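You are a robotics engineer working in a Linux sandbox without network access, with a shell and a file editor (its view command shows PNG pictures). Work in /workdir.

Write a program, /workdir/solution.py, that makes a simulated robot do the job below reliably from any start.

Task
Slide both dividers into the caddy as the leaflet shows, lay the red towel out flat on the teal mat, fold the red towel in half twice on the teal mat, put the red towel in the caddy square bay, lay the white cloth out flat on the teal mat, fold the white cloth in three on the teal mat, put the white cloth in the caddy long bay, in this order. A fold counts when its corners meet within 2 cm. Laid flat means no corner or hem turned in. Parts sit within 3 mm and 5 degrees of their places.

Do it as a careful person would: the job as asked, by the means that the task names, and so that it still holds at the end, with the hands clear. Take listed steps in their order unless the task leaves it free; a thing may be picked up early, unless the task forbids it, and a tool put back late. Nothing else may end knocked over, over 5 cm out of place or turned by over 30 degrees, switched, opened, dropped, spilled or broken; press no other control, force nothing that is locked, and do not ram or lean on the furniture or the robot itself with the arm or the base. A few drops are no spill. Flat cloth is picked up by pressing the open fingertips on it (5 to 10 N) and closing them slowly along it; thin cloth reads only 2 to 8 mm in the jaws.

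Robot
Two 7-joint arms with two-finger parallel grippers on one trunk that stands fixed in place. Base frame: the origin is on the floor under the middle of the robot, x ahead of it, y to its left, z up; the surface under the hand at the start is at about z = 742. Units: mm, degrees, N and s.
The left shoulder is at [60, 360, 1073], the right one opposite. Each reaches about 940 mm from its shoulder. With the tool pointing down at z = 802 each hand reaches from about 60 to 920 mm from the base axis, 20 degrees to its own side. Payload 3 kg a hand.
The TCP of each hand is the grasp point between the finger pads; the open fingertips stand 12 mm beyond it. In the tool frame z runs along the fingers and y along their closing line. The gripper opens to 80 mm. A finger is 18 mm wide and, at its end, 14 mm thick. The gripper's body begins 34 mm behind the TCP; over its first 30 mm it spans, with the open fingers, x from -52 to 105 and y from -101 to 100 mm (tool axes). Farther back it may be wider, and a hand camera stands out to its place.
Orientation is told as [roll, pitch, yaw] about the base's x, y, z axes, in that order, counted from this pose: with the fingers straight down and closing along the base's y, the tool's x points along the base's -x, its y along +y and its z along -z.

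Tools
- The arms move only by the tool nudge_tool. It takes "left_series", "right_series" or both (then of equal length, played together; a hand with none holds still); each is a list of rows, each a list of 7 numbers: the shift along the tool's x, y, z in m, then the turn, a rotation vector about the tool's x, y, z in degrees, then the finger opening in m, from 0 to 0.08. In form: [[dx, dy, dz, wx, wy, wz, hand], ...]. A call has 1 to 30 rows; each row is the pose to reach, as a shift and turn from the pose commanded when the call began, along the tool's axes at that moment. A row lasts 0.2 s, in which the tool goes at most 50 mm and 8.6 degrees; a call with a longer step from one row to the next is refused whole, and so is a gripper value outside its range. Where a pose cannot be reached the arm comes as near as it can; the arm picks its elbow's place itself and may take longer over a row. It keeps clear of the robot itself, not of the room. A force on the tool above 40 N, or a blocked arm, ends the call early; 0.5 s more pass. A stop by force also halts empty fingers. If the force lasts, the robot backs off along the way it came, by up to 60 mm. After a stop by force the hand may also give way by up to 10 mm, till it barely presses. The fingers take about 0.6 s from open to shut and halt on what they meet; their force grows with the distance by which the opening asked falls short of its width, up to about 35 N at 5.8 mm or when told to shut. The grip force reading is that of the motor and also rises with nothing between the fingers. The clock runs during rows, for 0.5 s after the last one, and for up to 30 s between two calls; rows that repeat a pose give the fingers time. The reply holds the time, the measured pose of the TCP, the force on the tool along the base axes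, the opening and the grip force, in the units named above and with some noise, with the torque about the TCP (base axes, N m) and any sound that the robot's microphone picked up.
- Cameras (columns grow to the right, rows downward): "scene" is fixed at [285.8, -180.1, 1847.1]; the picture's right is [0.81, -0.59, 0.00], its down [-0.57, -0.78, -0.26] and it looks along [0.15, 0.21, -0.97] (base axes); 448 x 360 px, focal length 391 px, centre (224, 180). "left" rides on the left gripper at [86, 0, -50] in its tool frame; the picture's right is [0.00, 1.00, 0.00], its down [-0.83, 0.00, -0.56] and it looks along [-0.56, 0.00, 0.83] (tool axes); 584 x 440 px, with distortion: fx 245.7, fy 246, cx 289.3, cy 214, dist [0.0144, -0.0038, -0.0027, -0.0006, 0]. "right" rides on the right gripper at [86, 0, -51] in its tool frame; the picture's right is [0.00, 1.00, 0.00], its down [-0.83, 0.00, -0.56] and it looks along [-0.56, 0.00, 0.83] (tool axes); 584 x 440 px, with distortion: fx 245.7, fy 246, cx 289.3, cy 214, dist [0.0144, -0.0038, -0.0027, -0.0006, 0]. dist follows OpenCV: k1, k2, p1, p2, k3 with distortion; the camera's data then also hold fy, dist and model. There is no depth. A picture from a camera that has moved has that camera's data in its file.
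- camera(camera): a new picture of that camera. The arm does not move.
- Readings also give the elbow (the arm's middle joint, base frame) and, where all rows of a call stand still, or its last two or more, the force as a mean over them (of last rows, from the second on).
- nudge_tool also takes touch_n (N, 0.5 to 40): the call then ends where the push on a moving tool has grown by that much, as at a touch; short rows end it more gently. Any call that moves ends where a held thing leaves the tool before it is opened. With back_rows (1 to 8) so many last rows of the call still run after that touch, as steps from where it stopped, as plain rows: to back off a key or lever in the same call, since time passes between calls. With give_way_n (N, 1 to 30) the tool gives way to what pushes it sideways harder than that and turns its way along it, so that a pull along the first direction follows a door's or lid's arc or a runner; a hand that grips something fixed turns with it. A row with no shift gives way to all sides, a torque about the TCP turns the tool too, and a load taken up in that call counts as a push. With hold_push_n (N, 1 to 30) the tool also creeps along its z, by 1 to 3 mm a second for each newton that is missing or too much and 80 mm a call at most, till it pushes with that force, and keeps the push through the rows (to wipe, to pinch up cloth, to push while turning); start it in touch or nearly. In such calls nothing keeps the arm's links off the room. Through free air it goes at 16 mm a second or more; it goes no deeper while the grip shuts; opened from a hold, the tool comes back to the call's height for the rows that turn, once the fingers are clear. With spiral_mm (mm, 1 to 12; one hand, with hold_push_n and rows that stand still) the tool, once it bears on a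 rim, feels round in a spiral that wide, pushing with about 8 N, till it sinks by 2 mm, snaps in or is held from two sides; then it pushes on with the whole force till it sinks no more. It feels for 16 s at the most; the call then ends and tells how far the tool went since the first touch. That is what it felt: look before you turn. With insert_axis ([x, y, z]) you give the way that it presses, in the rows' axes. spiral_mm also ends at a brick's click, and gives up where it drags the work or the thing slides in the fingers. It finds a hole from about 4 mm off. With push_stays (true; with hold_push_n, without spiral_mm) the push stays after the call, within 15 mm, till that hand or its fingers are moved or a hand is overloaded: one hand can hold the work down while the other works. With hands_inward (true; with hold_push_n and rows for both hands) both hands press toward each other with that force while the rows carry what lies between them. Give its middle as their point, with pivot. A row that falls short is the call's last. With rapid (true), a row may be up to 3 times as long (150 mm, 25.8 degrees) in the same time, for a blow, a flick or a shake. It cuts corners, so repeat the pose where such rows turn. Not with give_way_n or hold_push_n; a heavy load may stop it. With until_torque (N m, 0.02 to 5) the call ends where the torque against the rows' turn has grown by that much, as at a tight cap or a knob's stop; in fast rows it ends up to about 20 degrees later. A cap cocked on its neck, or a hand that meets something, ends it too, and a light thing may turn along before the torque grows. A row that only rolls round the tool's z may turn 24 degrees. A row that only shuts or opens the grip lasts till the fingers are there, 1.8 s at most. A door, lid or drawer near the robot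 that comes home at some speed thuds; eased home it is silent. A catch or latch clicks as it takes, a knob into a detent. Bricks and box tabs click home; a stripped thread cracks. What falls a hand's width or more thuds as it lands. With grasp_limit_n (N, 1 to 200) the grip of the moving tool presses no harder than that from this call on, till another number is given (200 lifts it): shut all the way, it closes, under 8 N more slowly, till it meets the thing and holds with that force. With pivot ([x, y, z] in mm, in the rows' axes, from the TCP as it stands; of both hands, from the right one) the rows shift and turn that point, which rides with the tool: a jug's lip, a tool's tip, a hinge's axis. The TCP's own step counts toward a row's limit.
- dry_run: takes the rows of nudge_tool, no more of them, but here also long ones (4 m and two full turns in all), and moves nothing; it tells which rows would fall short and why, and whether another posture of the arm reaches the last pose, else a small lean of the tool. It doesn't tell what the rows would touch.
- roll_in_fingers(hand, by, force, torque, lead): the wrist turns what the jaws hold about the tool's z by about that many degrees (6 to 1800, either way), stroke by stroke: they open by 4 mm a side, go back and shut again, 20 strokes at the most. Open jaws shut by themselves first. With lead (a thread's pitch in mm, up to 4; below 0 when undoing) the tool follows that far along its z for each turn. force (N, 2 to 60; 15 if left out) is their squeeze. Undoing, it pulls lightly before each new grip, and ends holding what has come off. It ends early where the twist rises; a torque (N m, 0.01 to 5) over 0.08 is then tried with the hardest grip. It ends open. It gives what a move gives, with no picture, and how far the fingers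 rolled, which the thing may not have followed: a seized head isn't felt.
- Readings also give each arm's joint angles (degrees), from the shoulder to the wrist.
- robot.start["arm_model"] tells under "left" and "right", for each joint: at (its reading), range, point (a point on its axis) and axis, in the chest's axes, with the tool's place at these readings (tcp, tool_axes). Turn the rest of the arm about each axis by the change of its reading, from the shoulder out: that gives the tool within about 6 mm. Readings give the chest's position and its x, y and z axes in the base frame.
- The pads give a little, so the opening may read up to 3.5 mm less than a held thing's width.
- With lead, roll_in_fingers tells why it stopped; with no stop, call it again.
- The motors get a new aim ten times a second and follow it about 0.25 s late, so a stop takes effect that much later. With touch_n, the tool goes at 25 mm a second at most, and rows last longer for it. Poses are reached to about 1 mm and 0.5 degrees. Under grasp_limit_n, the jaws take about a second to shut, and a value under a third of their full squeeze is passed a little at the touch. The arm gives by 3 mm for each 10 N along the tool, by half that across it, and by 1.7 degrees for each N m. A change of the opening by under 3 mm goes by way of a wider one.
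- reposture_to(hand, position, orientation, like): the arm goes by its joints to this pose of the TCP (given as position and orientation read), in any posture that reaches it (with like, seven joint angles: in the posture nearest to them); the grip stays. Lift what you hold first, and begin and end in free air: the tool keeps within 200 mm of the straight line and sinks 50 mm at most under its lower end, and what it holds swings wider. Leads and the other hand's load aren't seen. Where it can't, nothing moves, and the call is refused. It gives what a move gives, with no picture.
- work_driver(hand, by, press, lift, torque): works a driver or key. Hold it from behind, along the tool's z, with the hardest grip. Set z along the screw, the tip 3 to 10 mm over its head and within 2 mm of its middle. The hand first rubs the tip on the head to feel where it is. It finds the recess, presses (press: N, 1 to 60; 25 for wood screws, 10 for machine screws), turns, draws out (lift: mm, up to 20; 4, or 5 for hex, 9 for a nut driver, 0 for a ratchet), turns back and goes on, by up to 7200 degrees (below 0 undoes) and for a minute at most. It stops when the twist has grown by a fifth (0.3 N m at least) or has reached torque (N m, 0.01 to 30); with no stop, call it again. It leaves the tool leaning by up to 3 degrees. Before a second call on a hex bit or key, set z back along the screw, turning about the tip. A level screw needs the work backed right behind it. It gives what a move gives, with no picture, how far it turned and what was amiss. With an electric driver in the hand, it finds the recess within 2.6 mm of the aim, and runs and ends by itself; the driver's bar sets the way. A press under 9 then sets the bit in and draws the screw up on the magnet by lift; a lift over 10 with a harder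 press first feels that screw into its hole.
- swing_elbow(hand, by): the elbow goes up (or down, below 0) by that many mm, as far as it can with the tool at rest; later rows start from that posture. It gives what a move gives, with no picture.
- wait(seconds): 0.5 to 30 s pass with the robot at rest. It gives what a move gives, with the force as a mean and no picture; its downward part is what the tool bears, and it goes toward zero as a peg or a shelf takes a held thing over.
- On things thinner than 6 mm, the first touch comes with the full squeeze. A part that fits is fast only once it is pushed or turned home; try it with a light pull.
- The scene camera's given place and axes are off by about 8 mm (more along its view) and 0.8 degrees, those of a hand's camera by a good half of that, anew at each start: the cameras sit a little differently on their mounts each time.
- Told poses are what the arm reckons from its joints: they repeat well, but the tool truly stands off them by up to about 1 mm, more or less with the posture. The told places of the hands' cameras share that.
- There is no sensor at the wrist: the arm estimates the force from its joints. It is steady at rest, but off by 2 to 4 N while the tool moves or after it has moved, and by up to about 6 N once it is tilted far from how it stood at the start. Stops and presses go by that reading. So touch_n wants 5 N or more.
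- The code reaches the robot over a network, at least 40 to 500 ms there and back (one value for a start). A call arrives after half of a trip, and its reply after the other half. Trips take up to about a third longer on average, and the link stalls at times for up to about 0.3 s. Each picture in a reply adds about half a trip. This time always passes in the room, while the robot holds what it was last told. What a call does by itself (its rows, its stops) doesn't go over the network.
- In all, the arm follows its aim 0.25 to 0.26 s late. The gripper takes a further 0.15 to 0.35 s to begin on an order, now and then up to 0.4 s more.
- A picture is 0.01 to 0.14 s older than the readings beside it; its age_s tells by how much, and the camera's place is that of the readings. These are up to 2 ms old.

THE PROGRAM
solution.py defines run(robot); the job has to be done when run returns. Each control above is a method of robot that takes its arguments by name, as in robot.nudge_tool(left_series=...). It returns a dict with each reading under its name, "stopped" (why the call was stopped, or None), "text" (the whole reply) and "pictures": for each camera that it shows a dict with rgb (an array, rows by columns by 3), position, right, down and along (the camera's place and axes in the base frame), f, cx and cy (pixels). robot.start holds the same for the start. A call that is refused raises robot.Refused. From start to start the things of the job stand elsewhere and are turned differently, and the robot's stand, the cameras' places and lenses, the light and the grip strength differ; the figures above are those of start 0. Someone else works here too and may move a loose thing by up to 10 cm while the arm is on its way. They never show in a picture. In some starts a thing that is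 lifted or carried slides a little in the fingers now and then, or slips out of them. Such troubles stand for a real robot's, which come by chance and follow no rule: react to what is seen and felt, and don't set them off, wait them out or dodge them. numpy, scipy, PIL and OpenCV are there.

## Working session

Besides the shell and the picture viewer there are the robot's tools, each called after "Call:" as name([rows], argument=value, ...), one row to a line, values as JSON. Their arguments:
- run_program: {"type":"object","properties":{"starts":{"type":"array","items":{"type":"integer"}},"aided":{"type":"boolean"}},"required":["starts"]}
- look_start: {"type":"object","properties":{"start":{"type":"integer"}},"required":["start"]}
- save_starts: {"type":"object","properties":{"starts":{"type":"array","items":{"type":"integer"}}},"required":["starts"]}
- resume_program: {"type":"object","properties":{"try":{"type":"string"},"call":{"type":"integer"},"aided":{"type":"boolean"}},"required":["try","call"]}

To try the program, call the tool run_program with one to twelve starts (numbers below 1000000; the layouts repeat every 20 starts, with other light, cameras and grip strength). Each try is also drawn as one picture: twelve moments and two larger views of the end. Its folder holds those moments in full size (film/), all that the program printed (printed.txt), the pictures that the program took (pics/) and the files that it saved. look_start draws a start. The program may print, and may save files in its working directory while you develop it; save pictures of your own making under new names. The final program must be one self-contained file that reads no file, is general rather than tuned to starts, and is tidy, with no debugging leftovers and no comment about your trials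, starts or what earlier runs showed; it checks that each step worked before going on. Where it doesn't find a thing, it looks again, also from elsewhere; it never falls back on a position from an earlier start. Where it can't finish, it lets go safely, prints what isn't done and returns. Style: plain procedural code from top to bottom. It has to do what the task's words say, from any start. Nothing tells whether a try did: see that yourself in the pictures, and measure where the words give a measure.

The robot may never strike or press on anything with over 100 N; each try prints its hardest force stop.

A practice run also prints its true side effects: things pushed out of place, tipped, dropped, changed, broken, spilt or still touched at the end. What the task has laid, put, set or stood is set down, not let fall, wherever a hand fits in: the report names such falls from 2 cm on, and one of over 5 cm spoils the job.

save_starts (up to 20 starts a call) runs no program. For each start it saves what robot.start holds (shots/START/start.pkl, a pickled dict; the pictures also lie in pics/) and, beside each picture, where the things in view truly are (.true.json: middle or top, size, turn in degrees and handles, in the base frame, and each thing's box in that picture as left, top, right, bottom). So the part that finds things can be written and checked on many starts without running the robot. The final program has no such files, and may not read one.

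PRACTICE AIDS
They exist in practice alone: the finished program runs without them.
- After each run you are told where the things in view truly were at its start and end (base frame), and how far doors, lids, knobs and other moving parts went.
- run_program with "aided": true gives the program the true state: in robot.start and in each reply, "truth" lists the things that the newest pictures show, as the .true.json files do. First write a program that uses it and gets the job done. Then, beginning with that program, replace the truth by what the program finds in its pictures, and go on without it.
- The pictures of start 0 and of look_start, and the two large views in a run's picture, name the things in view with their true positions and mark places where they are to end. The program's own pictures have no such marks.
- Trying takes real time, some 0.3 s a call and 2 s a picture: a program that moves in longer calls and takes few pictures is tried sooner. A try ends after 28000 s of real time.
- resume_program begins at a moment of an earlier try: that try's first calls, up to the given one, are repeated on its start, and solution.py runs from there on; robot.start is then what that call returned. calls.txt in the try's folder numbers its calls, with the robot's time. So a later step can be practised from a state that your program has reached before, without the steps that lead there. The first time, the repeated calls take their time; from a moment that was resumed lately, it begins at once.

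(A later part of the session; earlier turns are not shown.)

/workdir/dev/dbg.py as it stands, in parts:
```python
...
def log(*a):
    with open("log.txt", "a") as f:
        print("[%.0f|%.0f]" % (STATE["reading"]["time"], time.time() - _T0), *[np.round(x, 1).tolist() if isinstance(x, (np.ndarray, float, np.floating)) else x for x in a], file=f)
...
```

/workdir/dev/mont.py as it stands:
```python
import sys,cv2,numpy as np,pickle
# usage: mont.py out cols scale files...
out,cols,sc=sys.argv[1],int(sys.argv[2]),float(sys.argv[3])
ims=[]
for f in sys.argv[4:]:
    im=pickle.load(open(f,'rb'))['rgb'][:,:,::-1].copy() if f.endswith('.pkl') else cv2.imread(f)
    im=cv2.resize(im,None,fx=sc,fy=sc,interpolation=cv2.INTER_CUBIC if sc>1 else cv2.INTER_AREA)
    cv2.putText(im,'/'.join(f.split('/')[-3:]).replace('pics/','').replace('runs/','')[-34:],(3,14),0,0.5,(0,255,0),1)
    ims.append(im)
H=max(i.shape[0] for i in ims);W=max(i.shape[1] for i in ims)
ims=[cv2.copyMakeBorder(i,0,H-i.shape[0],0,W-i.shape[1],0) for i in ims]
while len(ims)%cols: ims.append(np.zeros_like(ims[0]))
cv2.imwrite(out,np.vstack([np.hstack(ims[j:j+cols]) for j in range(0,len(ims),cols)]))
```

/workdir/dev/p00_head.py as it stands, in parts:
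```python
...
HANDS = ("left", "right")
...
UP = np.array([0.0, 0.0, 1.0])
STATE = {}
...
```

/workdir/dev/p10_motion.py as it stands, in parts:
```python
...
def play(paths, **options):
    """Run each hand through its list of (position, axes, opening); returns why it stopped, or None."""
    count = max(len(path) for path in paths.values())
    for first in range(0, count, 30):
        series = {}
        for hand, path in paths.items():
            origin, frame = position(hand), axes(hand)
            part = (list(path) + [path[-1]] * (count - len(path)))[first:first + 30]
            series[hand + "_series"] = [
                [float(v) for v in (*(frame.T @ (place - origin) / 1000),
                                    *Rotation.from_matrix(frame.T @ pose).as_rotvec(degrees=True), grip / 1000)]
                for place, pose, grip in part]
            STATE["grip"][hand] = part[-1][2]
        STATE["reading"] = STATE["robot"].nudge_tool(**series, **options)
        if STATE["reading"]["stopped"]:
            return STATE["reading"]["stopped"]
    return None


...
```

Call:
run_program(starts=[0,4,5,6,7,8,9,10,13,15,18,19])

```text
start 0: the program ran to its end; ended at 83 s after 39 calls; force stops 0; side effects: none; picture: runs/005_start0/film.png
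truly, at the start (base frame, mm): long divider middle [510.0, 476.0, 769.0], turned -90.0 degrees; short divider middle [510.0, 417.0, 769.0], turned -90.0 degrees; red towel middle [449.0, 309.0, 756.0], its own corners [[382.0, 377.0, 753.0], [386.0, 242.0, 742.0], [508.0, 230.0, 749.0], [533.0, 359.0, 741.0]], 31% lying open; teal mat top [525.0, 40.0, 742.0], turned -90.0 degrees; caddy square bay top [457.0, -232.0, 744.0], turned -90.0 degrees; white cloth middle [624.0, 300.0, 755.0], its own corners [[575.0, 381.0, 741.0], [577.0, 242.0, 741.0], [705.0, 211.0, 741.0], [681.0, 391.0, 741.0]], 36% lying open; caddy long bay top [510.0, -382.0, 744.0], turned -90.0 degrees; caddy middle [510.0, -295.0, 760.0], turned -90.0 degrees; leaflet middle [883.0, -29.0, 873.0], turned -98.0 degrees
truly, at the end (base frame, mm): long divider middle [510.0, 476.0, 769.0], turned -90.0 degrees; short divider middle [510.0, 417.0, 769.0], turned -90.0 degrees; red towel middle [449.0, 309.0, 756.0], its own corners [[382.0, 377.0, 753.0], [386.0, 242.0, 742.0], [508.0, 230.0, 749.0], [533.0, 359.0, 741.0]], 31% lying open; teal mat top [525.0, 40.0, 742.0], turned -90.0 degrees; caddy square bay top [457.0, -232.0, 744.0], turned -90.0 degrees; white cloth middle [624.0, 300.0, 755.0], its own corners [[575.0, 381.0, 741.0], [577.0, 242.0, 741.0], [705.0, 211.0, 741.0], [681.0, 391.0, 741.0]], 36% lying open; caddy long bay top [510.0, -382.0, 744.0], turned -90.0 degrees; caddy middle [510.0, -295.0, 760.0], turned -90.0 degrees

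start 4: the program ran to its end; ended at 75 s after 39 calls; force stops 0; side effects: none; picture: runs/005_start4/film.png
truly, at the start (base frame, mm): long divider middle [510.0, 476.0, 769.0], turned -90.0 degrees; short divider middle [510.0, 417.0, 769.0], turned -90.0 degrees; red towel middle [449.0, 310.0, 756.0], its own corners [[382.0, 377.0, 753.0], [386.0, 243.0, 742.0], [508.0, 230.0, 749.0], [533.0, 359.0, 741.0]], 31% lying open; teal mat top [525.0, 40.0, 742.0], turned -90.0 degrees; caddy square bay top [458.0, -232.0, 744.0], turned -90.0 degrees; white cloth middle [624.0, 300.0, 755.0], its own corners [[575.0, 381.0, 741.0], [577.0, 242.0, 741.0], [705.0, 212.0, 741.0], [681.0, 391.0, 741.0]], 36% lying open; caddy long bay top [510.0, -382.0, 744.0], turned -90.0 degrees; caddy middle [510.0, -295.0, 760.0], turned -90.0 degrees
truly, at the end (base frame, mm): long divider middle [510.0, 476.0, 769.0], turned -90.0 degrees; short divider middle [510.0, 417.0, 769.0], turned -90.0 degrees; red towel middle [449.0, 310.0, 756.0], its own corners [[382.0, 377.0, 753.0], [386.0, 243.0, 742.0], [508.0, 230.0, 749.0], [533.0, 359.0, 741.0]], 31% lying open; teal mat top [525.0, 40.0, 742.0], turned -90.0 degrees; caddy square bay top [458.0, -232.0, 744.0], turned -90.0 degrees; white cloth middle [624.0, 300.0, 755.0], its own corners [[575.0, 381.0, 741.0], [577.0, 242.0, 741.0], [705.0, 212.0, 741.0], [681.0, 391.0, 741.0]], 36% lying open; caddy long bay top [510.0, -382.0, 744.0], turned -90.0 degrees; caddy middle [510.0, -295.0, 760.0], turned -90.0 degrees

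start 5: the program ran to its end; ended at 74 s after 39 calls; force stops 0; side effects: none; picture: runs/005_start5/film.png
truly, at the start (base frame, mm): long divider middle [510.0, 476.0, 769.0], turned -90.0 degrees; short divider middle [510.0, 417.0, 769.0], turned -90.0 degrees; red towel middle [449.0, 310.0, 756.0], its own corners [[382.0, 377.0, 753.0], [386.0, 243.0, 742.0], [508.0, 230.0, 749.0], [533.0, 359.0, 741.0]], 31% lying open; teal mat top [525.0, 40.0, 742.0], turned -90.0 degrees; caddy square bay top [458.0, -232.0, 744.0], turned -90.0 degrees; white cloth middle [624.0, 300.0, 755.0], its own corners [[575.0, 381.0, 741.0], [577.0, 242.0, 741.0], [705.0, 212.0, 741.0], [681.0, 391.0, 741.0]], 36% lying open; caddy long bay top [510.0, -382.0, 744.0], turned -90.0 degrees; caddy middle [510.0, -295.0, 760.0], turned -90.0 degrees; leaflet middle [880.0, 42.0, 873.0], turned -87.0 degrees
truly, at the end (base frame, mm): long divider middle [510.0, 476.0, 769.0], turned -90.0 degrees; short divider middle [510.0, 417.0, 769.0], turned -90.0 degrees; red towel middle [449.0, 310.0, 756.0], its own corners [[382.0, 377.0, 753.0], [386.0, 243.0, 742.0], [508.0, 230.0, 749.0], [533.0, 359.0, 741.0]], 31% lying open; teal mat top [525.0, 40.0, 742.0], turned -90.0 degrees; caddy square bay top [458.0, -232.0, 744.0], turned -90.0 degrees; white cloth middle [624.0, 300.0, 755.0], its own corners [[575.0, 381.0, 741.0], [577.0, 242.0, 741.0], [705.0, 212.0, 741.0], [681.0, 391.0, 741.0]], 36% lying open; caddy long bay top [510.0, -382.0, 744.0], turned -90.0 degrees; caddy middle [510.0, -295.0, 760.0], turned -90.0 degrees

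start 6: the program crashed; ended at 0 s after 1 calls; force stops 0; side effects: none; picture: runs/005_start6/film.png
truly, at the start (base frame, mm): long divider middle [510.0, 476.0, 769.0], turned -90.0 degrees; short divider middle [510.0, 417.0, 769.0], turned -90.0 degrees; red towel middle [449.0, 309.0, 756.0], its own corners [[382.0, 377.0, 753.0], [386.0, 242.0, 742.0], [508.0, 230.0, 749.0], [533.0, 359.0, 741.0]], 31% lying open; teal mat top [525.0, 40.0, 742.0], turned -90.0 degrees; caddy square bay top [457.0, -232.0, 744.0], turned -90.0 degrees; white cloth middle [624.0, 300.0, 755.0], its own corners [[575.0, 381.0, 741.0], [577.0, 242.0, 741.0], [705.0, 211.0, 741.0], [681.0, 391.0, 741.0]], 36% lying open; caddy long bay top [510.0, -382.0, 744.0], turned -90.0 degrees; leaflet middle [825.0, 55.0, 873.0], turned -90.0 degrees; caddy middle [510.0, -295.0, 760.0], turned -90.0 degrees
truly, at the end (base frame, mm): long divider middle [510.0, 476.0, 769.0], turned -90.0 degrees; short divider middle [510.0, 417.0, 769.0], turned -90.0 degrees; red towel middle [449.0, 309.0, 756.0], its own corners [[382.0, 377.0, 753.0], [386.0, 242.0, 742.0], [508.0, 230.0, 749.0], [533.0, 359.0, 741.0]], 31% lying open; teal mat top [525.0, 40.0, 742.0], turned -90.0 degrees; caddy square bay top [457.0, -232.0, 744.0], turned -90.0 degrees; white cloth middle [624.0, 300.0, 755.0], its own corners [[575.0, 381.0, 741.0], [577.0, 242.0, 741.0], [705.0, 211.0, 741.0], [681.0, 391.0, 741.0]], 36% lying open; caddy long bay top [510.0, -382.0, 744.0], turned -90.0 degrees; leaflet middle [825.0, 55.0, 873.0], turned -90.0 degrees; caddy middle [510.0, -295.0, 760.0], turned -90.0 degrees
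Traceback (most recent call last):
  File "solution.py", line 177, in run
    move({'left':camera_pose([520,330,1180]),'right':camera_pose([520,-280,1180])}); show()
    ~~~~^^^^^^^^^^^^^^^^^^^^^^^^^^^^^^^^^^^^^^^^^^^^^^^^^^^^^^^^^^^^^^^^^^^^^^^^^^^
  File "solution.py", line 131, in move
    return play(paths, **options)
  File "solution.py", line 91, in play
    STATE["reading"] = STATE["robot"].nudge_tool(**series, **options)
                       ~~~~~~~~~~~~~~~~~~~~~~~~~^^^^^^^^^^^^^^^^^^^^^
Refused: 0.08009999999999999 is not a number from 0 to 0.08

start 7: the program ran to its end; ended at 87 s after 39 calls; force stops 0; side effects: none; picture: runs/005_start7/film.png
truly, at the start (base frame, mm): long divider middle [510.0, 476.0, 769.0], turned -90.0 degrees; short divider middle [510.0, 417.0, 769.0], turned -90.0 degrees; red towel middle [449.0, 309.0, 756.0], its own corners [[382.0, 377.0, 753.0], [386.0, 242.0, 742.0], [508.0, 230.0, 749.0], [533.0, 359.0, 741.0]], 31% lying open; teal mat top [525.0, 40.0, 742.0], turned -90.0 degrees; caddy square bay top [457.0, -232.0, 744.0], turned -90.0 degrees; white cloth middle [624.0, 300.0, 755.0], its own corners [[575.0, 381.0, 741.0], [577.0, 242.0, 741.0], [705.0, 211.0, 741.0], [681.0, 391.0, 741.0]], 36% lying open; caddy long bay top [510.0, -382.0, 744.0], turned -90.0 degrees; caddy middle [510.0, -295.0, 760.0], turned -90.0 degrees; leaflet middle [831.0, -100.0, 873.0], turned -90.0 degrees
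truly, at the end (base frame, mm): long divider middle [510.0, 476.0, 769.0], turned -90.0 degrees; short divider middle [510.0, 417.0, 769.0], turned -90.0 degrees; red towel middle [449.0, 309.0, 756.0], its own corners [[382.0, 377.0, 753.0], [386.0, 242.0, 742.0], [508.0, 230.0, 749.0], [533.0, 359.0, 741.0]], 31% lying open; teal mat top [525.0, 40.0, 742.0], turned -90.0 degrees; caddy square bay top [457.0, -232.0, 744.0], turned -90.0 degrees; white cloth middle [624.0, 300.0, 755.0], its own corners [[575.0, 381.0, 741.0], [577.0, 242.0, 741.0], [705.0, 211.0, 741.0], [681.0, 391.0, 741.0]], 36% lying open; caddy long bay top [510.0, -382.0, 744.0], turned -90.0 degrees; caddy middle [510.0, -295.0, 760.0], turned -90.0 degrees; leaflet middle [831.0, -100.0, 873.0], turned -90.0 degrees

start 8: the program ran to its end; ended at 77 s after 39 calls; force stops 0; side effects: none; picture: runs/005_start8/film.png
truly, at the start (base frame, mm): long divider middle [510.0, 476.0, 769.0], turned -90.0 degrees; short divider middle [510.0, 417.0, 769.0], turned -90.0 degrees; red towel middle [449.0, 310.0, 756.0], its own corners [[382.0, 377.0, 753.0], [386.0, 243.0, 742.0], [508.0, 230.0, 749.0], [533.0, 359.0, 741.0]], 31% lying open; teal mat top [525.0, 40.0, 742.0], turned -90.0 degrees; caddy square bay top [458.0, -232.0, 744.0], turned -90.0 degrees; white cloth middle [624.0, 300.0, 755.0], its own corners [[575.0, 381.0, 741.0], [577.0, 242.0, 741.0], [705.0, 212.0, 741.0], [681.0, 391.0, 741.0]], 36% lying open; caddy long bay top [510.0, -382.0, 744.0], turned -90.0 degrees; caddy middle [510.0, -295.0, 760.0], turned -90.0 degrees
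truly, at the end (base frame, mm): long divider middle [510.0, 476.0, 769.0], turned -90.0 degrees; short divider middle [510.0, 417.0, 769.0], turned -90.0 degrees; red towel middle [449.0, 310.0, 756.0], its own corners [[382.0, 377.0, 753.0], [386.0, 243.0, 742.0], [508.0, 230.0, 749.0], [533.0, 359.0, 741.0]], 31% lying open; teal mat top [525.0, 40.0, 742.0], turned -90.0 degrees; caddy square bay top [458.0, -232.0, 744.0], turned -90.0 degrees; white cloth middle [624.0, 300.0, 755.0], its own corners [[575.0, 381.0, 741.0], [577.0, 242.0, 741.0], [705.0, 212.0, 741.0], [681.0, 391.0, 741.0]], 36% lying open; caddy long bay top [510.0, -382.0, 744.0], turned -90.0 degrees; caddy middle [510.0, -295.0, 760.0], turned -90.0 degrees

start 9: the program ran to its end; ended at 72 s after 39 calls; force stops 0; side effects: none; picture: runs/005_start9/film.png
truly, at the start (base frame, mm): long divider middle [510.0, 476.0, 769.0], turned -90.0 degrees; short divider middle [510.0, 417.0, 769.0], turned -90.0 degrees; red towel middle [449.0, 309.0, 756.0], its own corners [[382.0, 377.0, 753.0], [386.0, 242.0, 742.0], [508.0, 230.0, 749.0], [533.0, 359.0, 741.0]], 31% lying open; teal mat top [525.0, 40.0, 742.0], turned -90.0 degrees; caddy square bay top [457.0, -232.0, 744.0], turned -90.0 degrees; white cloth middle [624.0, 300.0, 755.0], its own corners [[575.0, 381.0, 741.0], [577.0, 242.0, 741.0], [705.0, 211.0, 741.0], [681.0, 391.0, 741.0]], 36% lying open; caddy long bay top [510.0, -382.0, 744.0], turned -90.0 degrees; leaflet middle [867.0, -61.0, 873.0], turned -94.0 degrees; caddy middle [510.0, -295.0, 760.0], turned -90.0 degrees
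truly, at the end (base frame, mm): long divider middle [510.0, 476.0, 769.0], turned -90.0 degrees; short divider middle [510.0, 417.0, 769.0], turned -90.0 degrees; red towel middle [449.0, 309.0, 756.0], its own corners [[382.0, 377.0, 753.0], [386.0, 242.0, 742.0], [508.0, 230.0, 749.0], [533.0, 359.0, 741.0]], 31% lying open; caddy square bay top [457.0, -232.0, 744.0], turned -90.0 degrees; white cloth middle [624.0, 300.0, 755.0], its own corners [[575.0, 381.0, 741.0], [577.0, 242.0, 741.0], [705.0, 211.0, 741.0], [681.0, 391.0, 741.0]], 36% lying open; caddy long bay top [510.0, -382.0, 744.0], turned -90.0 degrees; caddy middle [510.0, -295.0, 760.0], turned -90.0 degrees

start 10: the program ran to its end; ended at 77 s after 39 calls; force stops 0; side effects: none; picture: runs/005_start10/film.png
truly, at the start (base frame, mm): long divider middle [510.0, 476.0, 769.0], turned -90.0 degrees; short divider middle [510.0, 417.0, 769.0], turned -90.0 degrees; red towel middle [449.0, 309.0, 756.0], its own corners [[382.0, 377.0, 753.0], [386.0, 242.0, 742.0], [508.0, 230.0, 749.0], [533.0, 359.0, 741.0]], 31% lying open; teal mat top [525.0, 40.0, 742.0], turned -90.0 degrees; caddy square bay top [457.0, -232.0, 744.0], turned -90.0 degrees; white cloth middle [624.0, 300.0, 755.0], its own corners [[575.0, 381.0, 741.0], [577.0, 242.0, 741.0], [705.0, 211.0, 741.0], [681.0, 391.0, 741.0]], 36% lying open; caddy long bay top [510.0, -382.0, 744.0], turned -90.0 degrees; caddy middle [510.0, -295.0, 760.0], turned -90.0 degrees; stock carton middle [915.0, 500.0, 795.0], turned -94.0 degrees
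truly, at the end (base frame, mm): long divider middle [510.0, 476.0, 769.0], turned -90.0 degrees; short divider middle [510.0, 417.0, 769.0], turned -90.0 degrees; red towel middle [449.0, 309.0, 756.0], its own corners [[382.0, 377.0, 753.0], [386.0, 242.0, 742.0], [508.0, 230.0, 749.0], [533.0, 359.0, 741.0]], 31% lying open; teal mat top [525.0, 40.0, 742.0], turned -90.0 degrees; caddy square bay top [457.0, -232.0, 744.0], turned -90.0 degrees; white cloth middle [624.0, 300.0, 755.0], its own corners [[575.0, 381.0, 741.0], [577.0, 242.0, 741.0], [705.0, 211.0, 741.0], [681.0, 391.0, 741.0]], 36% lying open; caddy long bay top [510.0, -382.0, 744.0], turned -90.0 degrees; caddy middle [510.0, -295.0, 760.0], turned -90.0 degrees; leaflet middle [810.0, -96.0, 873.0], turned -100.0 degrees

start 13: the program ran to its end; ended at 64 s after 39 calls; force stops 0; side effects: none; picture: runs/005_start13/film.png
truly, at the start (base frame, mm): long divider middle [510.0, 476.0, 769.0], turned -90.0 degrees; short divider middle [510.0, 417.0, 769.0], turned -90.0 degrees; red towel middle [449.0, 310.0, 756.0], its own corners [[382.0, 377.0, 753.0], [386.0, 243.0, 742.0], [508.0, 230.0, 749.0], [533.0, 359.0, 741.0]], 31% lying open; teal mat top [525.0, 40.0, 742.0], turned -90.0 degrees; caddy square bay top [458.0, -232.0, 744.0], turned -90.0 degrees; white cloth middle [624.0, 300.0, 755.0], its own corners [[575.0, 381.0, 741.0], [577.0, 242.0, 741.0], [705.0, 212.0, 741.0], [681.0, 391.0, 741.0]], 36% lying open; caddy long bay top [510.0, -382.0, 744.0], turned -90.0 degrees; leaflet middle [813.0, -125.0, 873.0], turned -96.0 degrees; caddy middle [510.0, -295.0, 760.0], turned -90.0 degrees
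truly, at the end (base frame, mm): long divider middle [510.0, 476.0, 769.0], turned -90.0 degrees; short divider middle [510.0, 417.0, 769.0], turned -90.0 degrees; red towel middle [449.0, 310.0, 756.0], its own corners [[382.0, 377.0, 753.0], [386.0, 243.0, 742.0], [508.0, 230.0, 749.0], [533.0, 359.0, 741.0]], 31% lying open; caddy square bay top [458.0, -232.0, 744.0], turned -90.0 degrees; white cloth middle [624.0, 300.0, 755.0], its own corners [[575.0, 381.0, 741.0], [577.0, 242.0, 741.0], [705.0, 212.0, 741.0], [681.0, 391.0, 741.0]], 36% lying open; caddy long bay top [510.0, -382.0, 744.0], turned -90.0 degrees; caddy middle [510.0, -295.0, 760.0], turned -90.0 degrees; leaflet middle [813.0, -125.0, 873.0], turned -96.0 degrees

start 15: the program ran to its end; ended at 74 s after 39 calls; force stops 0; side effects: none; picture: runs/005_start15/film.png
truly, at the start (base frame, mm): long divider middle [510.0, 476.0, 769.0], turned -90.0 degrees; short divider middle [510.0, 417.0, 769.0], turned -90.0 degrees; red towel middle [449.0, 310.0, 756.0], its own corners [[382.0, 377.0, 753.0], [386.0, 243.0, 742.0], [508.0, 230.0, 749.0], [533.0, 359.0, 741.0]], 31% lying open; teal mat top [525.0, 40.0, 742.0], turned -90.0 degrees; caddy square bay top [458.0, -232.0, 744.0], turned -90.0 degrees; white cloth middle [624.0, 300.0, 755.0], its own corners [[575.0, 381.0, 741.0], [577.0, 242.0, 741.0], [705.0, 212.0, 741.0], [681.0, 391.0, 741.0]], 36% lying open; caddy long bay top [510.0, -382.0, 744.0], turned -90.0 degrees; leaflet middle [851.0, -3.0, 873.0], turned -96.0 degrees; caddy middle [510.0, -295.0, 760.0], turned -90.0 degrees
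truly, at the end (base frame, mm): short divider middle [510.0, 417.0, 769.0], turned -90.0 degrees; red towel middle [449.0, 310.0, 756.0], its own corners [[382.0, 377.0, 753.0], [386.0, 243.0, 742.0], [508.0, 230.0, 749.0], [533.0, 359.0, 741.0]], 31% lying open; teal mat top [525.0, 40.0, 742.0], turned -90.0 degrees; caddy square bay top [458.0, -232.0, 744.0], turned -90.0 degrees; caddy long bay top [510.0, -382.0, 744.0], turned -90.0 degrees; caddy middle [510.0, -295.0, 760.0], turned -90.0 degrees

start 18: the program ran to its end; ended at 81 s after 39 calls; force stops 0; side effects: none; picture: runs/005_start18/film.png
truly, at the start (base frame, mm): long divider middle [510.0, 476.0, 769.0], turned -90.0 degrees; short divider middle [510.0, 417.0, 769.0], turned -90.0 degrees; red towel middle [449.0, 309.0, 756.0], its own corners [[382.0, 377.0, 753.0], [386.0, 242.0, 742.0], [508.0, 230.0, 749.0], [533.0, 359.0, 741.0]], 31% lying open; teal mat top [525.0, 40.0, 742.0], turned -90.0 degrees; caddy square bay top [457.0, -232.0, 744.0], turned -90.0 degrees; white cloth middle [624.0, 300.0, 755.0], its own corners [[575.0, 381.0, 741.0], [577.0, 242.0, 741.0], [705.0, 211.0, 741.0], [681.0, 391.0, 741.0]], 36% lying open; caddy long bay top [510.0, -382.0, 744.0], turned -90.0 degrees; leaflet middle [813.0, -88.0, 873.0], turned -98.0 degrees; caddy middle [510.0, -295.0, 760.0], turned -90.0 degrees
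truly, at the end (base frame, mm): red towel middle [449.0, 309.0, 756.0], its own corners [[382.0, 377.0, 753.0], [386.0, 242.0, 742.0], [508.0, 230.0, 749.0], [533.0, 359.0, 741.0]], 31% lying open; teal mat top [525.0, 40.0, 742.0], turned -90.0 degrees; caddy square bay top [457.0, -232.0, 744.0], turned -90.0 degrees; caddy long bay top [510.0, -382.0, 744.0], turned -90.0 degrees; caddy middle [510.0, -295.0, 760.0], turned -90.0 degrees; leaflet middle [813.0, -88.0, 873.0], turned -98.0 degrees

start 19: the program crashed; ended at 0 s after 1 calls; force stops 0; side effects: none; picture: runs/005_start19/film.png
truly, at the start (base frame, mm): long divider middle [510.0, 476.0, 769.0], turned -90.0 degrees; short divider middle [510.0, 417.0, 769.0], turned -90.0 degrees; red towel middle [449.0, 310.0, 756.0], its own corners [[382.0, 377.0, 753.0], [386.0, 243.0, 742.0], [508.0, 230.0, 749.0], [533.0, 359.0, 741.0]], 31% lying open; teal mat top [525.0, 40.0, 742.0], turned -90.0 degrees; caddy square bay top [458.0, -232.0, 744.0], turned -90.0 degrees; white cloth middle [624.0, 300.0, 755.0], its own corners [[575.0, 381.0, 741.0], [577.0, 242.0, 741.0], [705.0, 212.0, 741.0], [681.0, 391.0, 741.0]], 36% lying open; caddy long bay top [510.0, -382.0, 744.0], turned -90.0 degrees; caddy middle [510.0, -295.0, 760.0], turned -90.0 degrees; leaflet middle [913.0, -25.0, 873.0], turned -90.0 degrees
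truly, at the end (base frame, mm): long divider middle [510.0, 476.0, 769.0], turned -90.0 degrees; short divider middle [510.0, 417.0, 769.0], turned -90.0 degrees; red towel middle [449.0, 310.0, 756.0], its own corners [[382.0, 377.0, 753.0], [386.0, 243.0, 742.0], [508.0, 230.0, 749.0], [533.0, 359.0, 741.0]], 31% lying open; teal mat top [525.0, 40.0, 742.0], turned -90.0 degrees; caddy square bay top [458.0, -232.0, 744.0], turned -90.0 degrees; white cloth middle [624.0, 300.0, 755.0], its own corners [[575.0, 381.0, 741.0], [577.0, 242.0, 741.0], [705.0, 212.0, 741.0], [681.0, 391.0, 741.0]], 36% lying open; caddy long bay top [510.0, -382.0, 744.0], turned -90.0 degrees; caddy middle [510.0, -295.0, 760.0], turned -90.0 degrees; leaflet middle [913.0, -25.0, 873.0], turned -90.0 degrees
Traceback (most recent call last):
  File "solution.py", line 177, in run
    move({'left':camera_pose([520,330,1180]),'right':camera_pose([520,-280,1180])}); show()
    ~~~~^^^^^^^^^^^^^^^^^^^^^^^^^^^^^^^^^^^^^^^^^^^^^^^^^^^^^^^^^^^^^^^^^^^^^^^^^^^
  File "solution.py", line 131, in move
    return play(paths, **options)
  File "solution.py", line 91, in play
    STATE["reading"] = STATE["robot"].nudge_tool(**series, **options)
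                       ~~~~~~~~~~~~~~~~~~~~~~~~~^^^^^^^^^^^^^^^^^^^^^
Refused: 0.08009999999999999 is not a number from 0 to 0.08
```

```bash
cd /workdir; ls runs; cat runs/*_start13/log.txt
```

```text
002_start0
003_start11
004_start1
004_start11
004_start2
004_start3
005_start0
005_start10
005_start13
005_start15
005_start18
005_start19
005_start4
005_start5
005_start6
005_start7
005_start8
005_start9
[2|1]  l: [583.2, 329.8, 1103.1] [0.2, 20.0, 0.0] F[-0.3, -0.3, 0.3] w80.0 g0.1 r: [583.2, -280.7, 1103.8] [0.2, 19.7, 0.0] F[0.8, -4.0, -2.4] w80.0 g0.1 
[6|7] right0 r: [588.2, 39.7, 1013.2] [-0.1, 20.3, -0.1] F[-0.7, -2.7, -3.4] w80.0 g0.1 
[10|11] right1 r: [541.1, 101.6, 1014.0] [-0.1, 19.9, 75.1] F[0.9, -1.7, -2.7] w80.0 g0.1 
[15|16] right2 r: [541.9, -21.5, 1012.8] [0.0, 20.0, -75.0] F[-0.7, -1.5, -0.2] w80.0 g0.0 
[18|20] right3 r: [473.3, 39.8, 915.5] [-0.2, -2.8, -0.2] F[-0.4, -2.9, 1.4] w80.0 g0.0 
[20|23] right4 r: [600.1, 40.3, 908.9] [0.2, 35.7, 0.5] F[2.1, -2.4, -4.5] w80.0 g0.0 
[29|33] left0 l: [588.8, 40.7, 1014.4] [-0.1, 20.0, 0.2] F[-0.2, -1.2, 1.1] w80.0 g0.1 
[32|36] left1 l: [541.7, 101.2, 1014.1] [-0.2, 20.2, 74.5] F[0.9, -0.2, 0.3] w80.0 g0.2 
[37|41] left2 l: [542.1, -21.1, 1012.4] [0.1, 20.3, -74.7] F[-1.0, 1.0, -0.4] w80.0 g0.1 
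[40|44] left3 l: [473.2, 40.0, 915.2] [-0.1, -2.9, 0.0] F[1.5, 0.6, 1.9] w80.0 g0.0 
[43|47] left4 l: [600.2, 39.9, 908.6] [-0.1, 35.9, -0.2] F[-0.2, 0.7, -0.4] w80.0 g0.1 
[59|66]  l: [510.6, 419.9, 879.4] [-0.1, 15.4, 90.2] F[-0.3, 0.6, -0.4] w80.0 g0.1 r: [399.2, -479.2, 1049.8] [0.0, 0.0, 0.0] F[-0.1, -1.6, 0.5] w80.0 g0.0 
[64|69]  l: [448.4, -318.8, 896.9] [0.3, 0.3, -0.1] F[0.0, -0.7, 1.1] w80.0 g0.1 r: [399.4, -619.9, 1049.9] [0.0, 0.0, -0.1] F[-0.3, -2.7, -1.2] w80.0 g0.0 
```

```bash
cd /workdir; sed -i 's|as_rotvec(degrees=True), grip / 1000)\]|as_rotvec(degrees=True),\n                                    min(grip, 80.0) / 1000)]|' dev/p10_motion.py; R=runs/005_start13; python3 dev/mont.py v/m.png 4 0.8 $R/s_left.pkl $R/s_right.pkl $R/k_right?.pkl $R/caddy_?.pkl $R/rack?.pkl;  python3 dev/mont.py v/m2.png 5 0.65 runs/005*/s_left.pkl runs/005*/s_right.pkl
```

```text
(no output)
```

View /workdir/v/m.png

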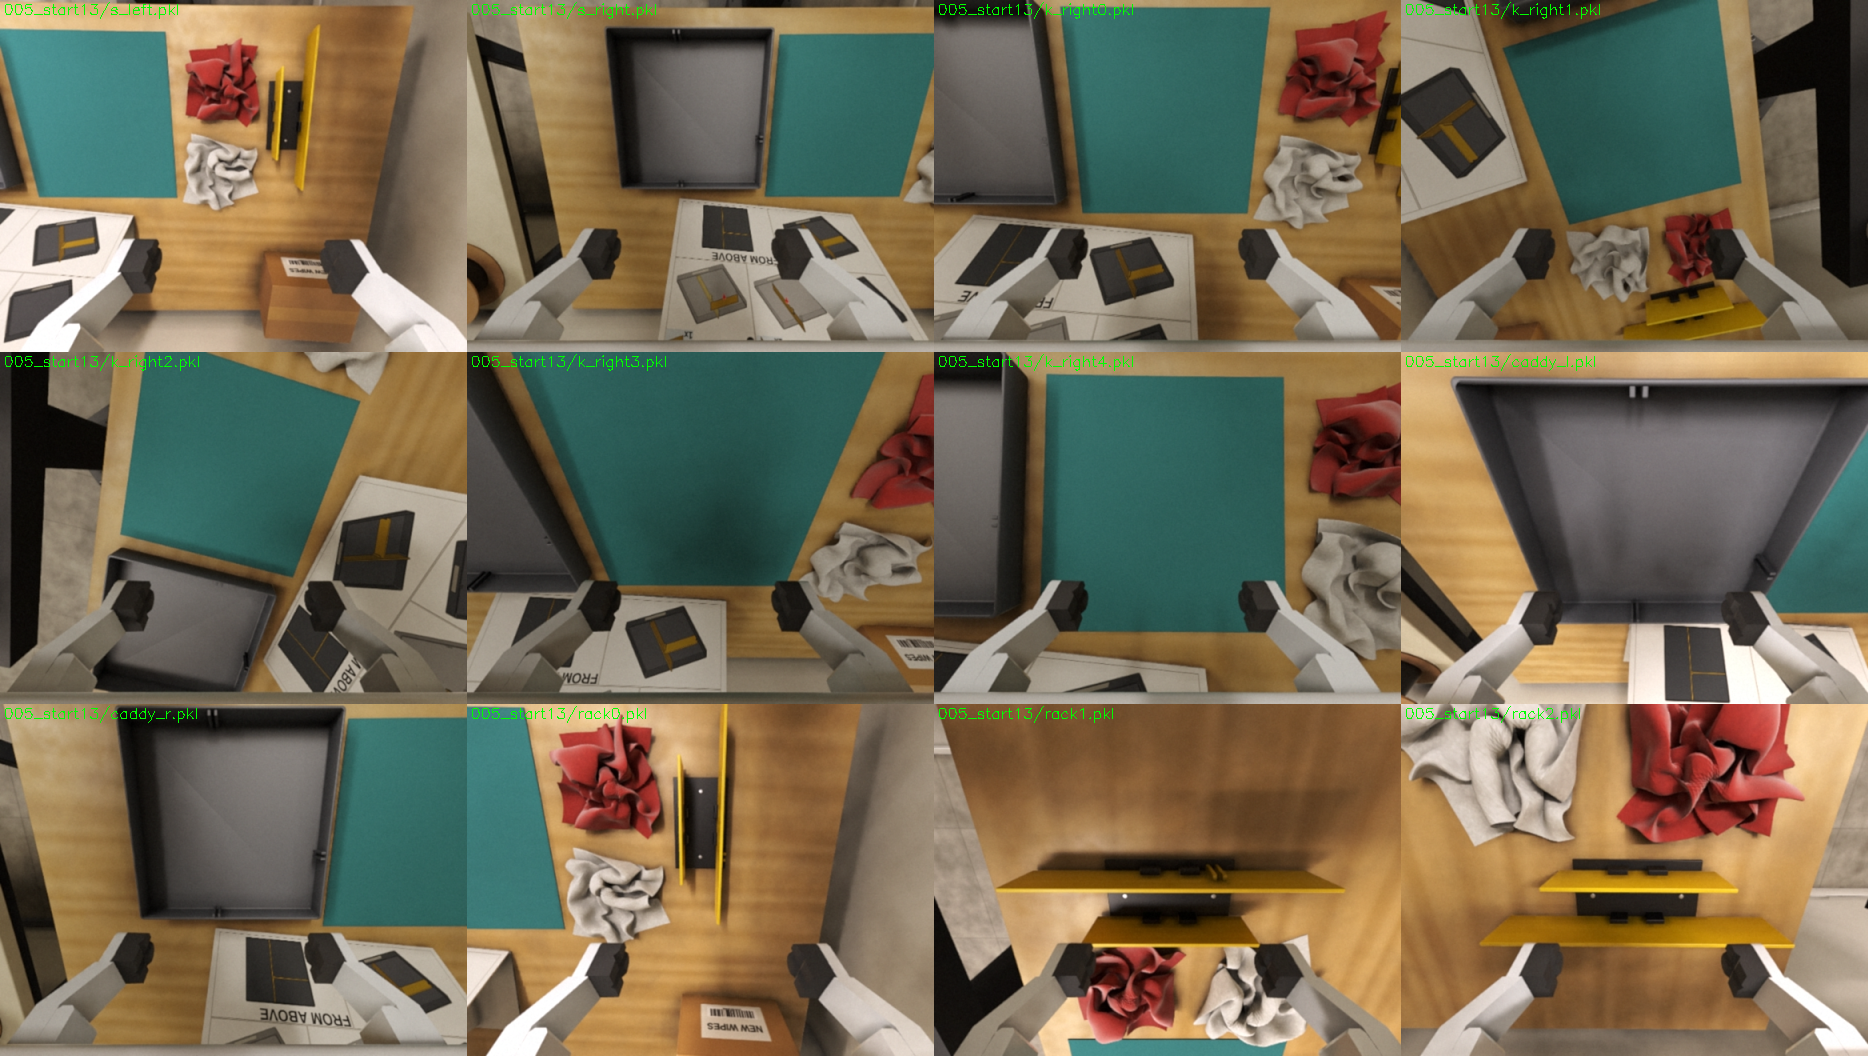

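View /workdir/v/m2.png

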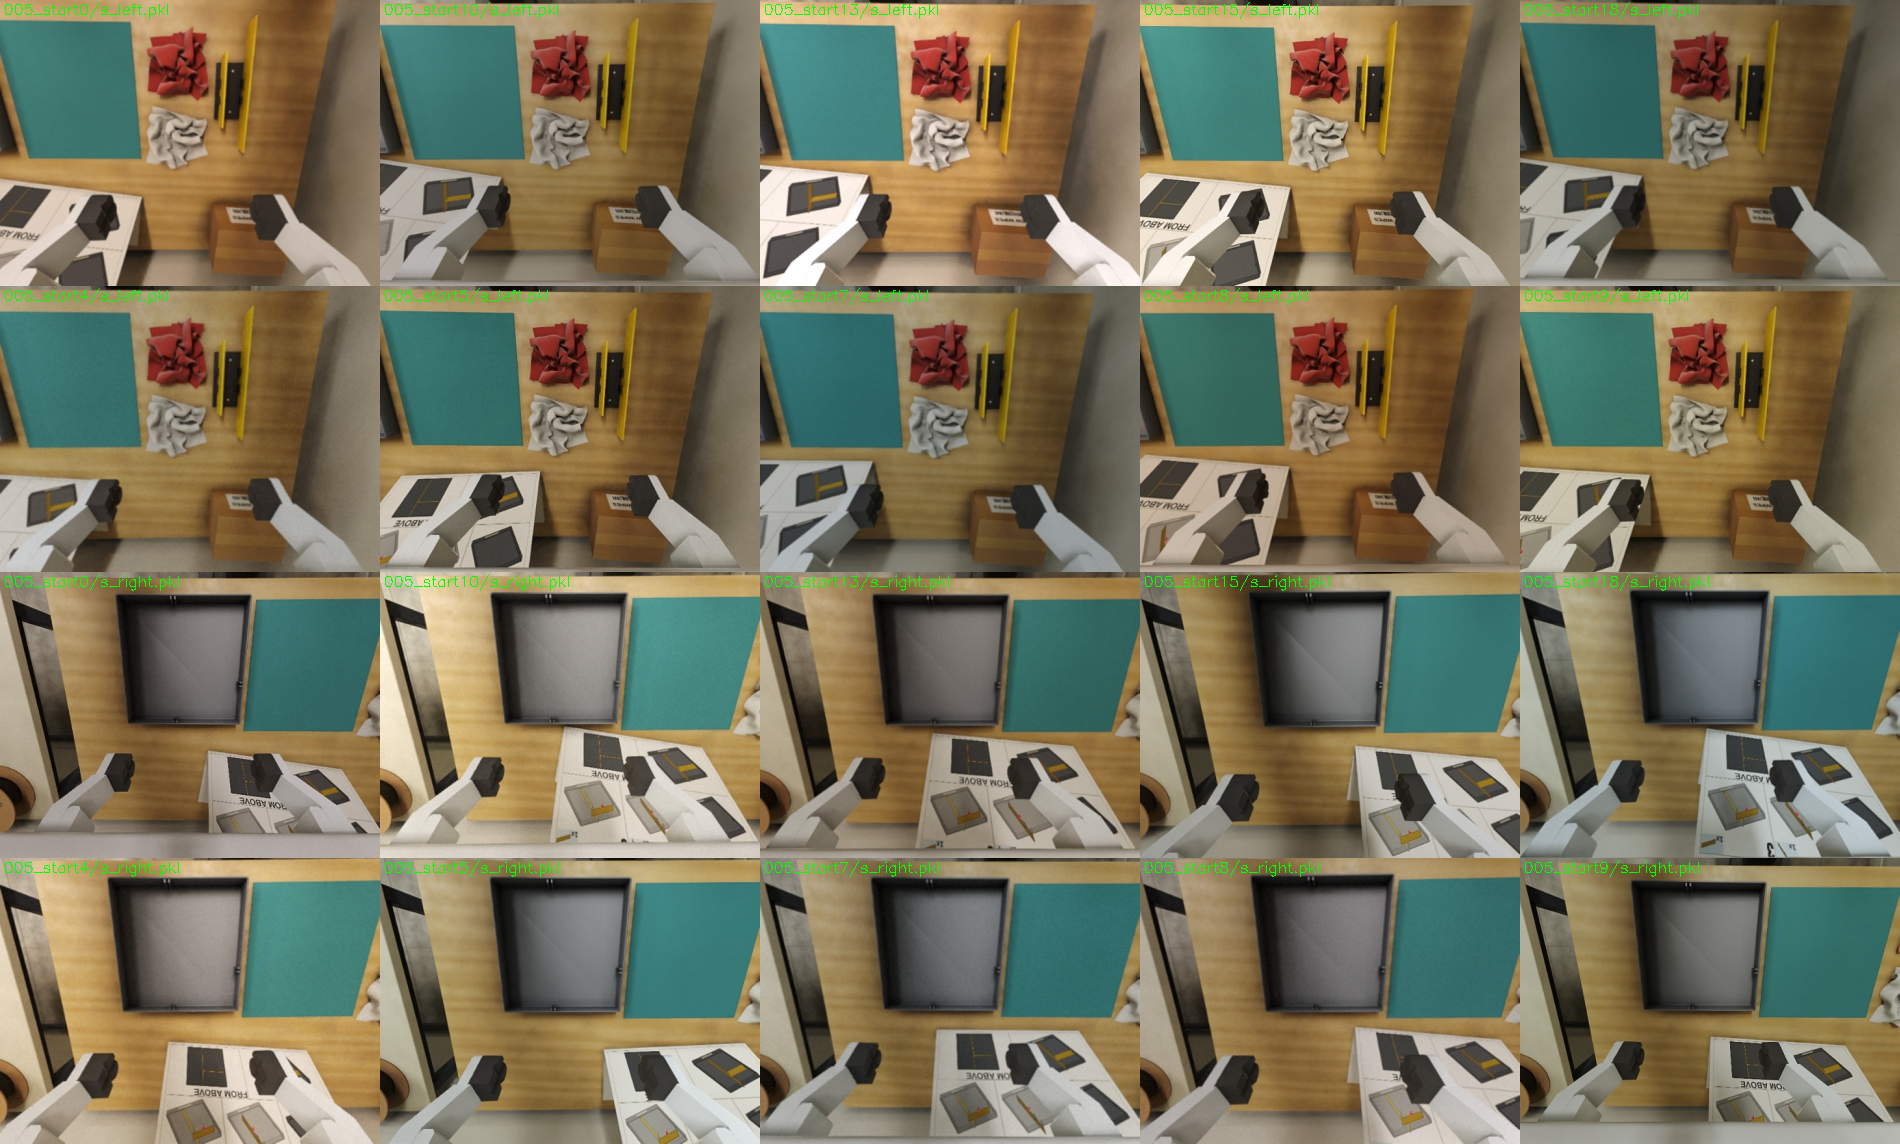

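```bash
cd /workdir/dev && cat > p20_vision.py <<'EOF'


# ---------------------------------------------------------------- seeing

def mounted(view, mount):
    """The view as seen from a camera that sits off its told place by mount (shift, then turn, in its own axes)."""
    place, frame = view["told"]
    return dict(view, place=place + frame @ mount[:3],
                frame=frame @ Rotation.from_rotvec(mount[3:6], degrees=True).as_matrix())


def view_of(picture, hand):
    frame = Rotation.from_matrix(np.column_stack([picture["right"], picture["down"], picture["along"]])).as_matrix()
    view = {"hand": hand, "rgb": np.asarray(picture["rgb"], np.float32) * STATE["balance"][hand],
            "told": (np.array(picture["position"], float), frame),
            "lens": np.array([[picture["f"], 0, picture["cx"]], [0, picture.get("fy", picture["f"]), picture["cy"]], [0, 0, 1.0]]),
            "dist": np.array(picture.get("dist", np.zeros(5)), float)}
    return mounted(view, STATE["mount"][hand])


def look(hand):
    return view_of(STATE["robot"].camera(camera=hand)["pictures"][hand], hand)


def pixels_of(view, points):
    """Where the points show in the picture; points out of sight get a place far outside it."""
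    local = (np.asarray(points, float) - view["place"]) @ view["frame"]
    depth = np.maximum(local[..., 2], 1e-6)
    x, y = local[..., 0] / depth, local[..., 1] / depth
    hidden = np.hypot(x, y) > 1.9
    x, y = np.where(hidden, 0.0, x), np.where(hidden, 0.0, y)
    k1, k2, p1, p2, k3 = view["dist"]
    r2 = x * x + y * y
    swell = 1 + r2 * (k1 + r2 * (k2 + r2 * k3))
    u = view["lens"][0, 0] * (x * swell + 2 * p1 * x * y + p2 * (r2 + 2 * x * x)) + view["lens"][0, 2]
    v = view["lens"][1, 1] * (y * swell + 2 * p2 * x * y + p1 * (r2 + 2 * y * y)) + view["lens"][1, 2]
    return np.where(hidden[..., None], -1000.0, np.stack([u, v], axis=-1))


def rays_of(view, pixels):
    flat = cv2.undistortPoints(np.asarray(pixels, float).reshape(-1, 1, 2), view["lens"], view["dist"]).reshape(-1, 2)
    return np.column_stack([flat, np.ones(len(flat))]) @ view["frame"].T


def on_plane(view, pixels, point, normal=UP):
    """Where the pixels' rays meet the plane through the point."""
    rays = rays_of(view, pixels)
    return view["place"] + rays * ((np.asarray(point) - view["place"]) @ normal / (rays @ normal))[:, None]


def sample(image, pixels, outside=0.0):
    pixels = np.asarray(pixels, np.float32)
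    return cv2.remap(image, pixels[..., 0].copy(), pixels[..., 1].copy(), cv2.INTER_LINEAR,
                     borderMode=cv2.BORDER_CONSTANT, borderValue=(outside,) * 3)
EOF
cat > off.py <<'EOF'
# offline helpers
import glob,pickle,sys,os
os.chdir('/workdir')
for f in sorted(glob.glob('dev/p[0-9][0-9]_*.py')): exec(open(f).read())
STATE.update(balance={h:np.ones(3,np.float32) for h in HANDS}, mount={h:np.zeros(6) for h in HANDS})
np.set_printoptions(precision=2,suppress=True,linewidth=200)
def load(f):
    p=pickle.load(open(f,'rb')); return view_of(p,p['cam'])
def runs(n): return [d for d in sorted(glob.glob(f'runs/{n:03d}_*'),key=lambda d:int(d.split('start')[1]))]
def tile(ims,cols,out,sc=1):
    ims=[np.clip(i,0,255).astype(np.uint8) for i in ims]
    ims=[cv2.resize(i,None,fx=sc,fy=sc,interpolation=cv2.INTER_AREA if sc<1 else cv2.INTER_CUBIC) if sc!=1 else i for i in ims]
    H=max(i.shape[0] for i in ims);W=max(i.shape[1] for i in ims)
    ims=[cv2.copyMakeBorder(i,0,H-i.shape[0]+2,0,W-i.shape[1]+2,0) for i in ims]
    while len(ims)%cols: ims.append(np.zeros_like(ims[0]))
    cv2.imwrite(out,np.vstack([np.hstack(ims[j:j+cols]) for j in range(0,len(ims),cols)])[:,:,::-1])
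EOF
cd /workdir; cat > /tmp/t.py <<'EOF'
exec(open('/workdir/dev/off.py').read())
def col(v,P,r=3):
    u=pixels_of(v,np.array(P,float)).astype(int); return np.median(v['rgb'][u[1]-r:u[1]+r+1,u[0]-r:u[0]+r+1].reshape(-1,3),axis=0)
def lc(c): return '%4d %5.2f %5.2f'%(c[1],np.log(c[0]/c[1]),np.log(c[2]/c[1]))
print('     mat | wood | wood2| red | white | yellow | yellow2| caddy | finger')
for d in runs(5):
    if not os.path.exists(d+'/s_left.pkl'): continue
    v=load(d+'/s_left.pkl'); w=load(d+'/rack1.pkl'); c=load(d+'/caddy_l.pkl');w2=load(d+'/rack2.pkl')
    print(d[-2:],' | '.join(lc(x) for x in [col(v,(525,40,742)),col(v,(740,300,740)),col(v,(520,580,740)),col(v,(449,310,770),10),col(v,(624,300,770),10),col(w,(450,474,775)),col(w,(510,419,785),2),col(w2,(450,470,775)),col(c,(500,-295,744)),np.median(v['rgb'][370:385,70:90].reshape(-1,3),axis=0)]))
    v=load(d+'/s_right.pkl')
    print('  r',' | '.join(lc(x) for x in [col(v,(525,40,742)),col(v,(500,-540,740)),col(v,(500,-295,744)),np.median(v['rgb'][370:385,70:90].reshape(-1,3),axis=0)]))
EOF
python3 /tmp/t.py
```

```text
     mat | wood | wood2| red | white | yellow | yellow2| caddy | finger
t0  118 -0.66 -0.06 |  132  0.29 -0.61 |   75  0.44 -0.71 |   44  1.11 -0.20 |  139  0.10 -0.13 |   53  0.53 -2.87 |   42  0.59  -inf |  101  0.35 -3.01 |   72  0.09 -0.06 |  126  0.10 -0.12
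  r  105 -0.72 -0.03 |  127  0.22 -0.44 |  109  0.04 -0.01 |  162  0.04 -0.03
t4  114 -0.71 -0.04 |  125  0.20 -0.57 |   70  0.37 -0.69 |   41  1.00 -0.16 |  133  0.03 -0.10 |   57  0.47 -3.35 |   44  0.56 -3.78 |  104  0.29 -3.03 |   80  0.04 -0.05 |  199 -0.01  0.00
  r  134 -0.65 -0.07 |  158  0.21 -0.45 |  138  0.06 -0.04 |  200  0.05 -0.05
t5  109 -0.76 -0.05 |  120  0.25 -0.61 |   68  0.36 -0.69 |   39  1.03 -0.23 |  123  0.06 -0.12 |   53  0.44 -2.87 |   44  0.49 -3.78 |   88  0.31 -3.09 |   77  0.01 -0.04 |  195  0.01 -0.03
  r  124 -0.78 -0.02 |  139  0.16 -0.42 |  120 -0.03  0.01 |  185 -0.02 -0.02
t7  104 -0.84  0.02 |  109  0.14 -0.53 |   70  0.28 -0.61 |   38  1.02 -0.11 |  125 -0.01 -0.05 |   47  0.35 -2.46 |   35  0.43  -inf |   83  0.25 -2.81 |   69 -0.06  0.04 |  180 -0.03  0.01
  r  109 -0.82 -0.01 |  130  0.16 -0.38 |  107 -0.04  0.01 |  104  0.00 -0.07
t8  105 -0.66 -0.11 |  113  0.30 -0.67 |   67  0.43 -0.77 |   37  1.16 -0.28 |  116  0.13 -0.17 |   59  0.52 -2.98 |   47  0.58  -inf |   95  0.36 -3.46 |   83  0.09 -0.10 |  184  0.08 -0.09
  r  109 -0.72 -0.01 |  126  0.19 -0.39 |  106  0.03  0.01 |  169  0.03 -0.02
t9  118 -0.75 -0.12 |  127  0.22 -0.65 |   76  0.37 -0.75 |   45  1.04 -0.31 |  135  0.05 -0.17 |   52  0.46 -2.85 |   40  0.55  -inf |  105  0.30 -3.27 |   83  0.02 -0.11 |  203  0.00 -0.08
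  r  108 -0.77 -0.06 |  116  0.17 -0.51 |  110 -0.01 -0.04 |  163 -0.01 -0.04
10  116 -0.69 -0.04 |  119  0.21 -0.56 |   80  0.32 -0.72 |   40  1.08 -0.19 |  122  0.06 -0.09 |   66  0.41 -3.09 |   52  0.50  -inf |  110  0.26 -3.31 |   82  0.02 -0.01 |  180  0.02 -0.02
  r  140 -0.68 -0.05 |  181  0.15 -0.37 |  141  0.03 -0.03 |  220  0.03 -0.04
13  134 -0.69 -0.02 |  149  0.28 -0.56 |   92  0.39 -0.61 |   49  1.07 -0.15 |  157  0.09 -0.07 |   71  0.46 -2.47 |   59  0.50  -inf |  122  0.35 -2.86 |   96  0.06  0.01 |  128  0.05 -0.00
  r  102 -0.73 -0.07 |  124  0.23 -0.46 |  104  0.05 -0.03 |  166  0.04 -0.05
15  133 -0.70 -0.07 |  144  0.23 -0.59 |   81  0.36 -0.68 |   53  1.05 -0.21 |  160  0.06 -0.11 |   66  0.44 -2.58 |   52  0.53  -inf |  115  0.30 -2.95 |   78  0.03 -0.08 |  241  0.03 -0.04
  r  120 -0.76 -0.03 |  108  0.22 -0.57 |  121 -0.01 -0.01 |  162  0.01 -0.04
18  100 -0.80 -0.04 |  109  0.23 -0.60 |   63  0.35 -0.71 |   33  1.11 -0.16 |  112  0.03 -0.10 |   50  0.44 -3.22 |   40  0.50  -inf |   84  0.28 -3.04 |   66 -0.02 -0.02 |  181 -0.01 -0.03
  r  112 -0.87  0.02 |  134  0.12 -0.38 |  115 -0.08  0.04 |  130 -0.04 -0.02/tmp/t.py:4: RuntimeWarning: divide by zero encountered in log
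  def lc(c): return '%4d %5.2f %5.2f'%(c[1],np.log(c[0]/c[1]),np.log(c[2]/c[1]))
```

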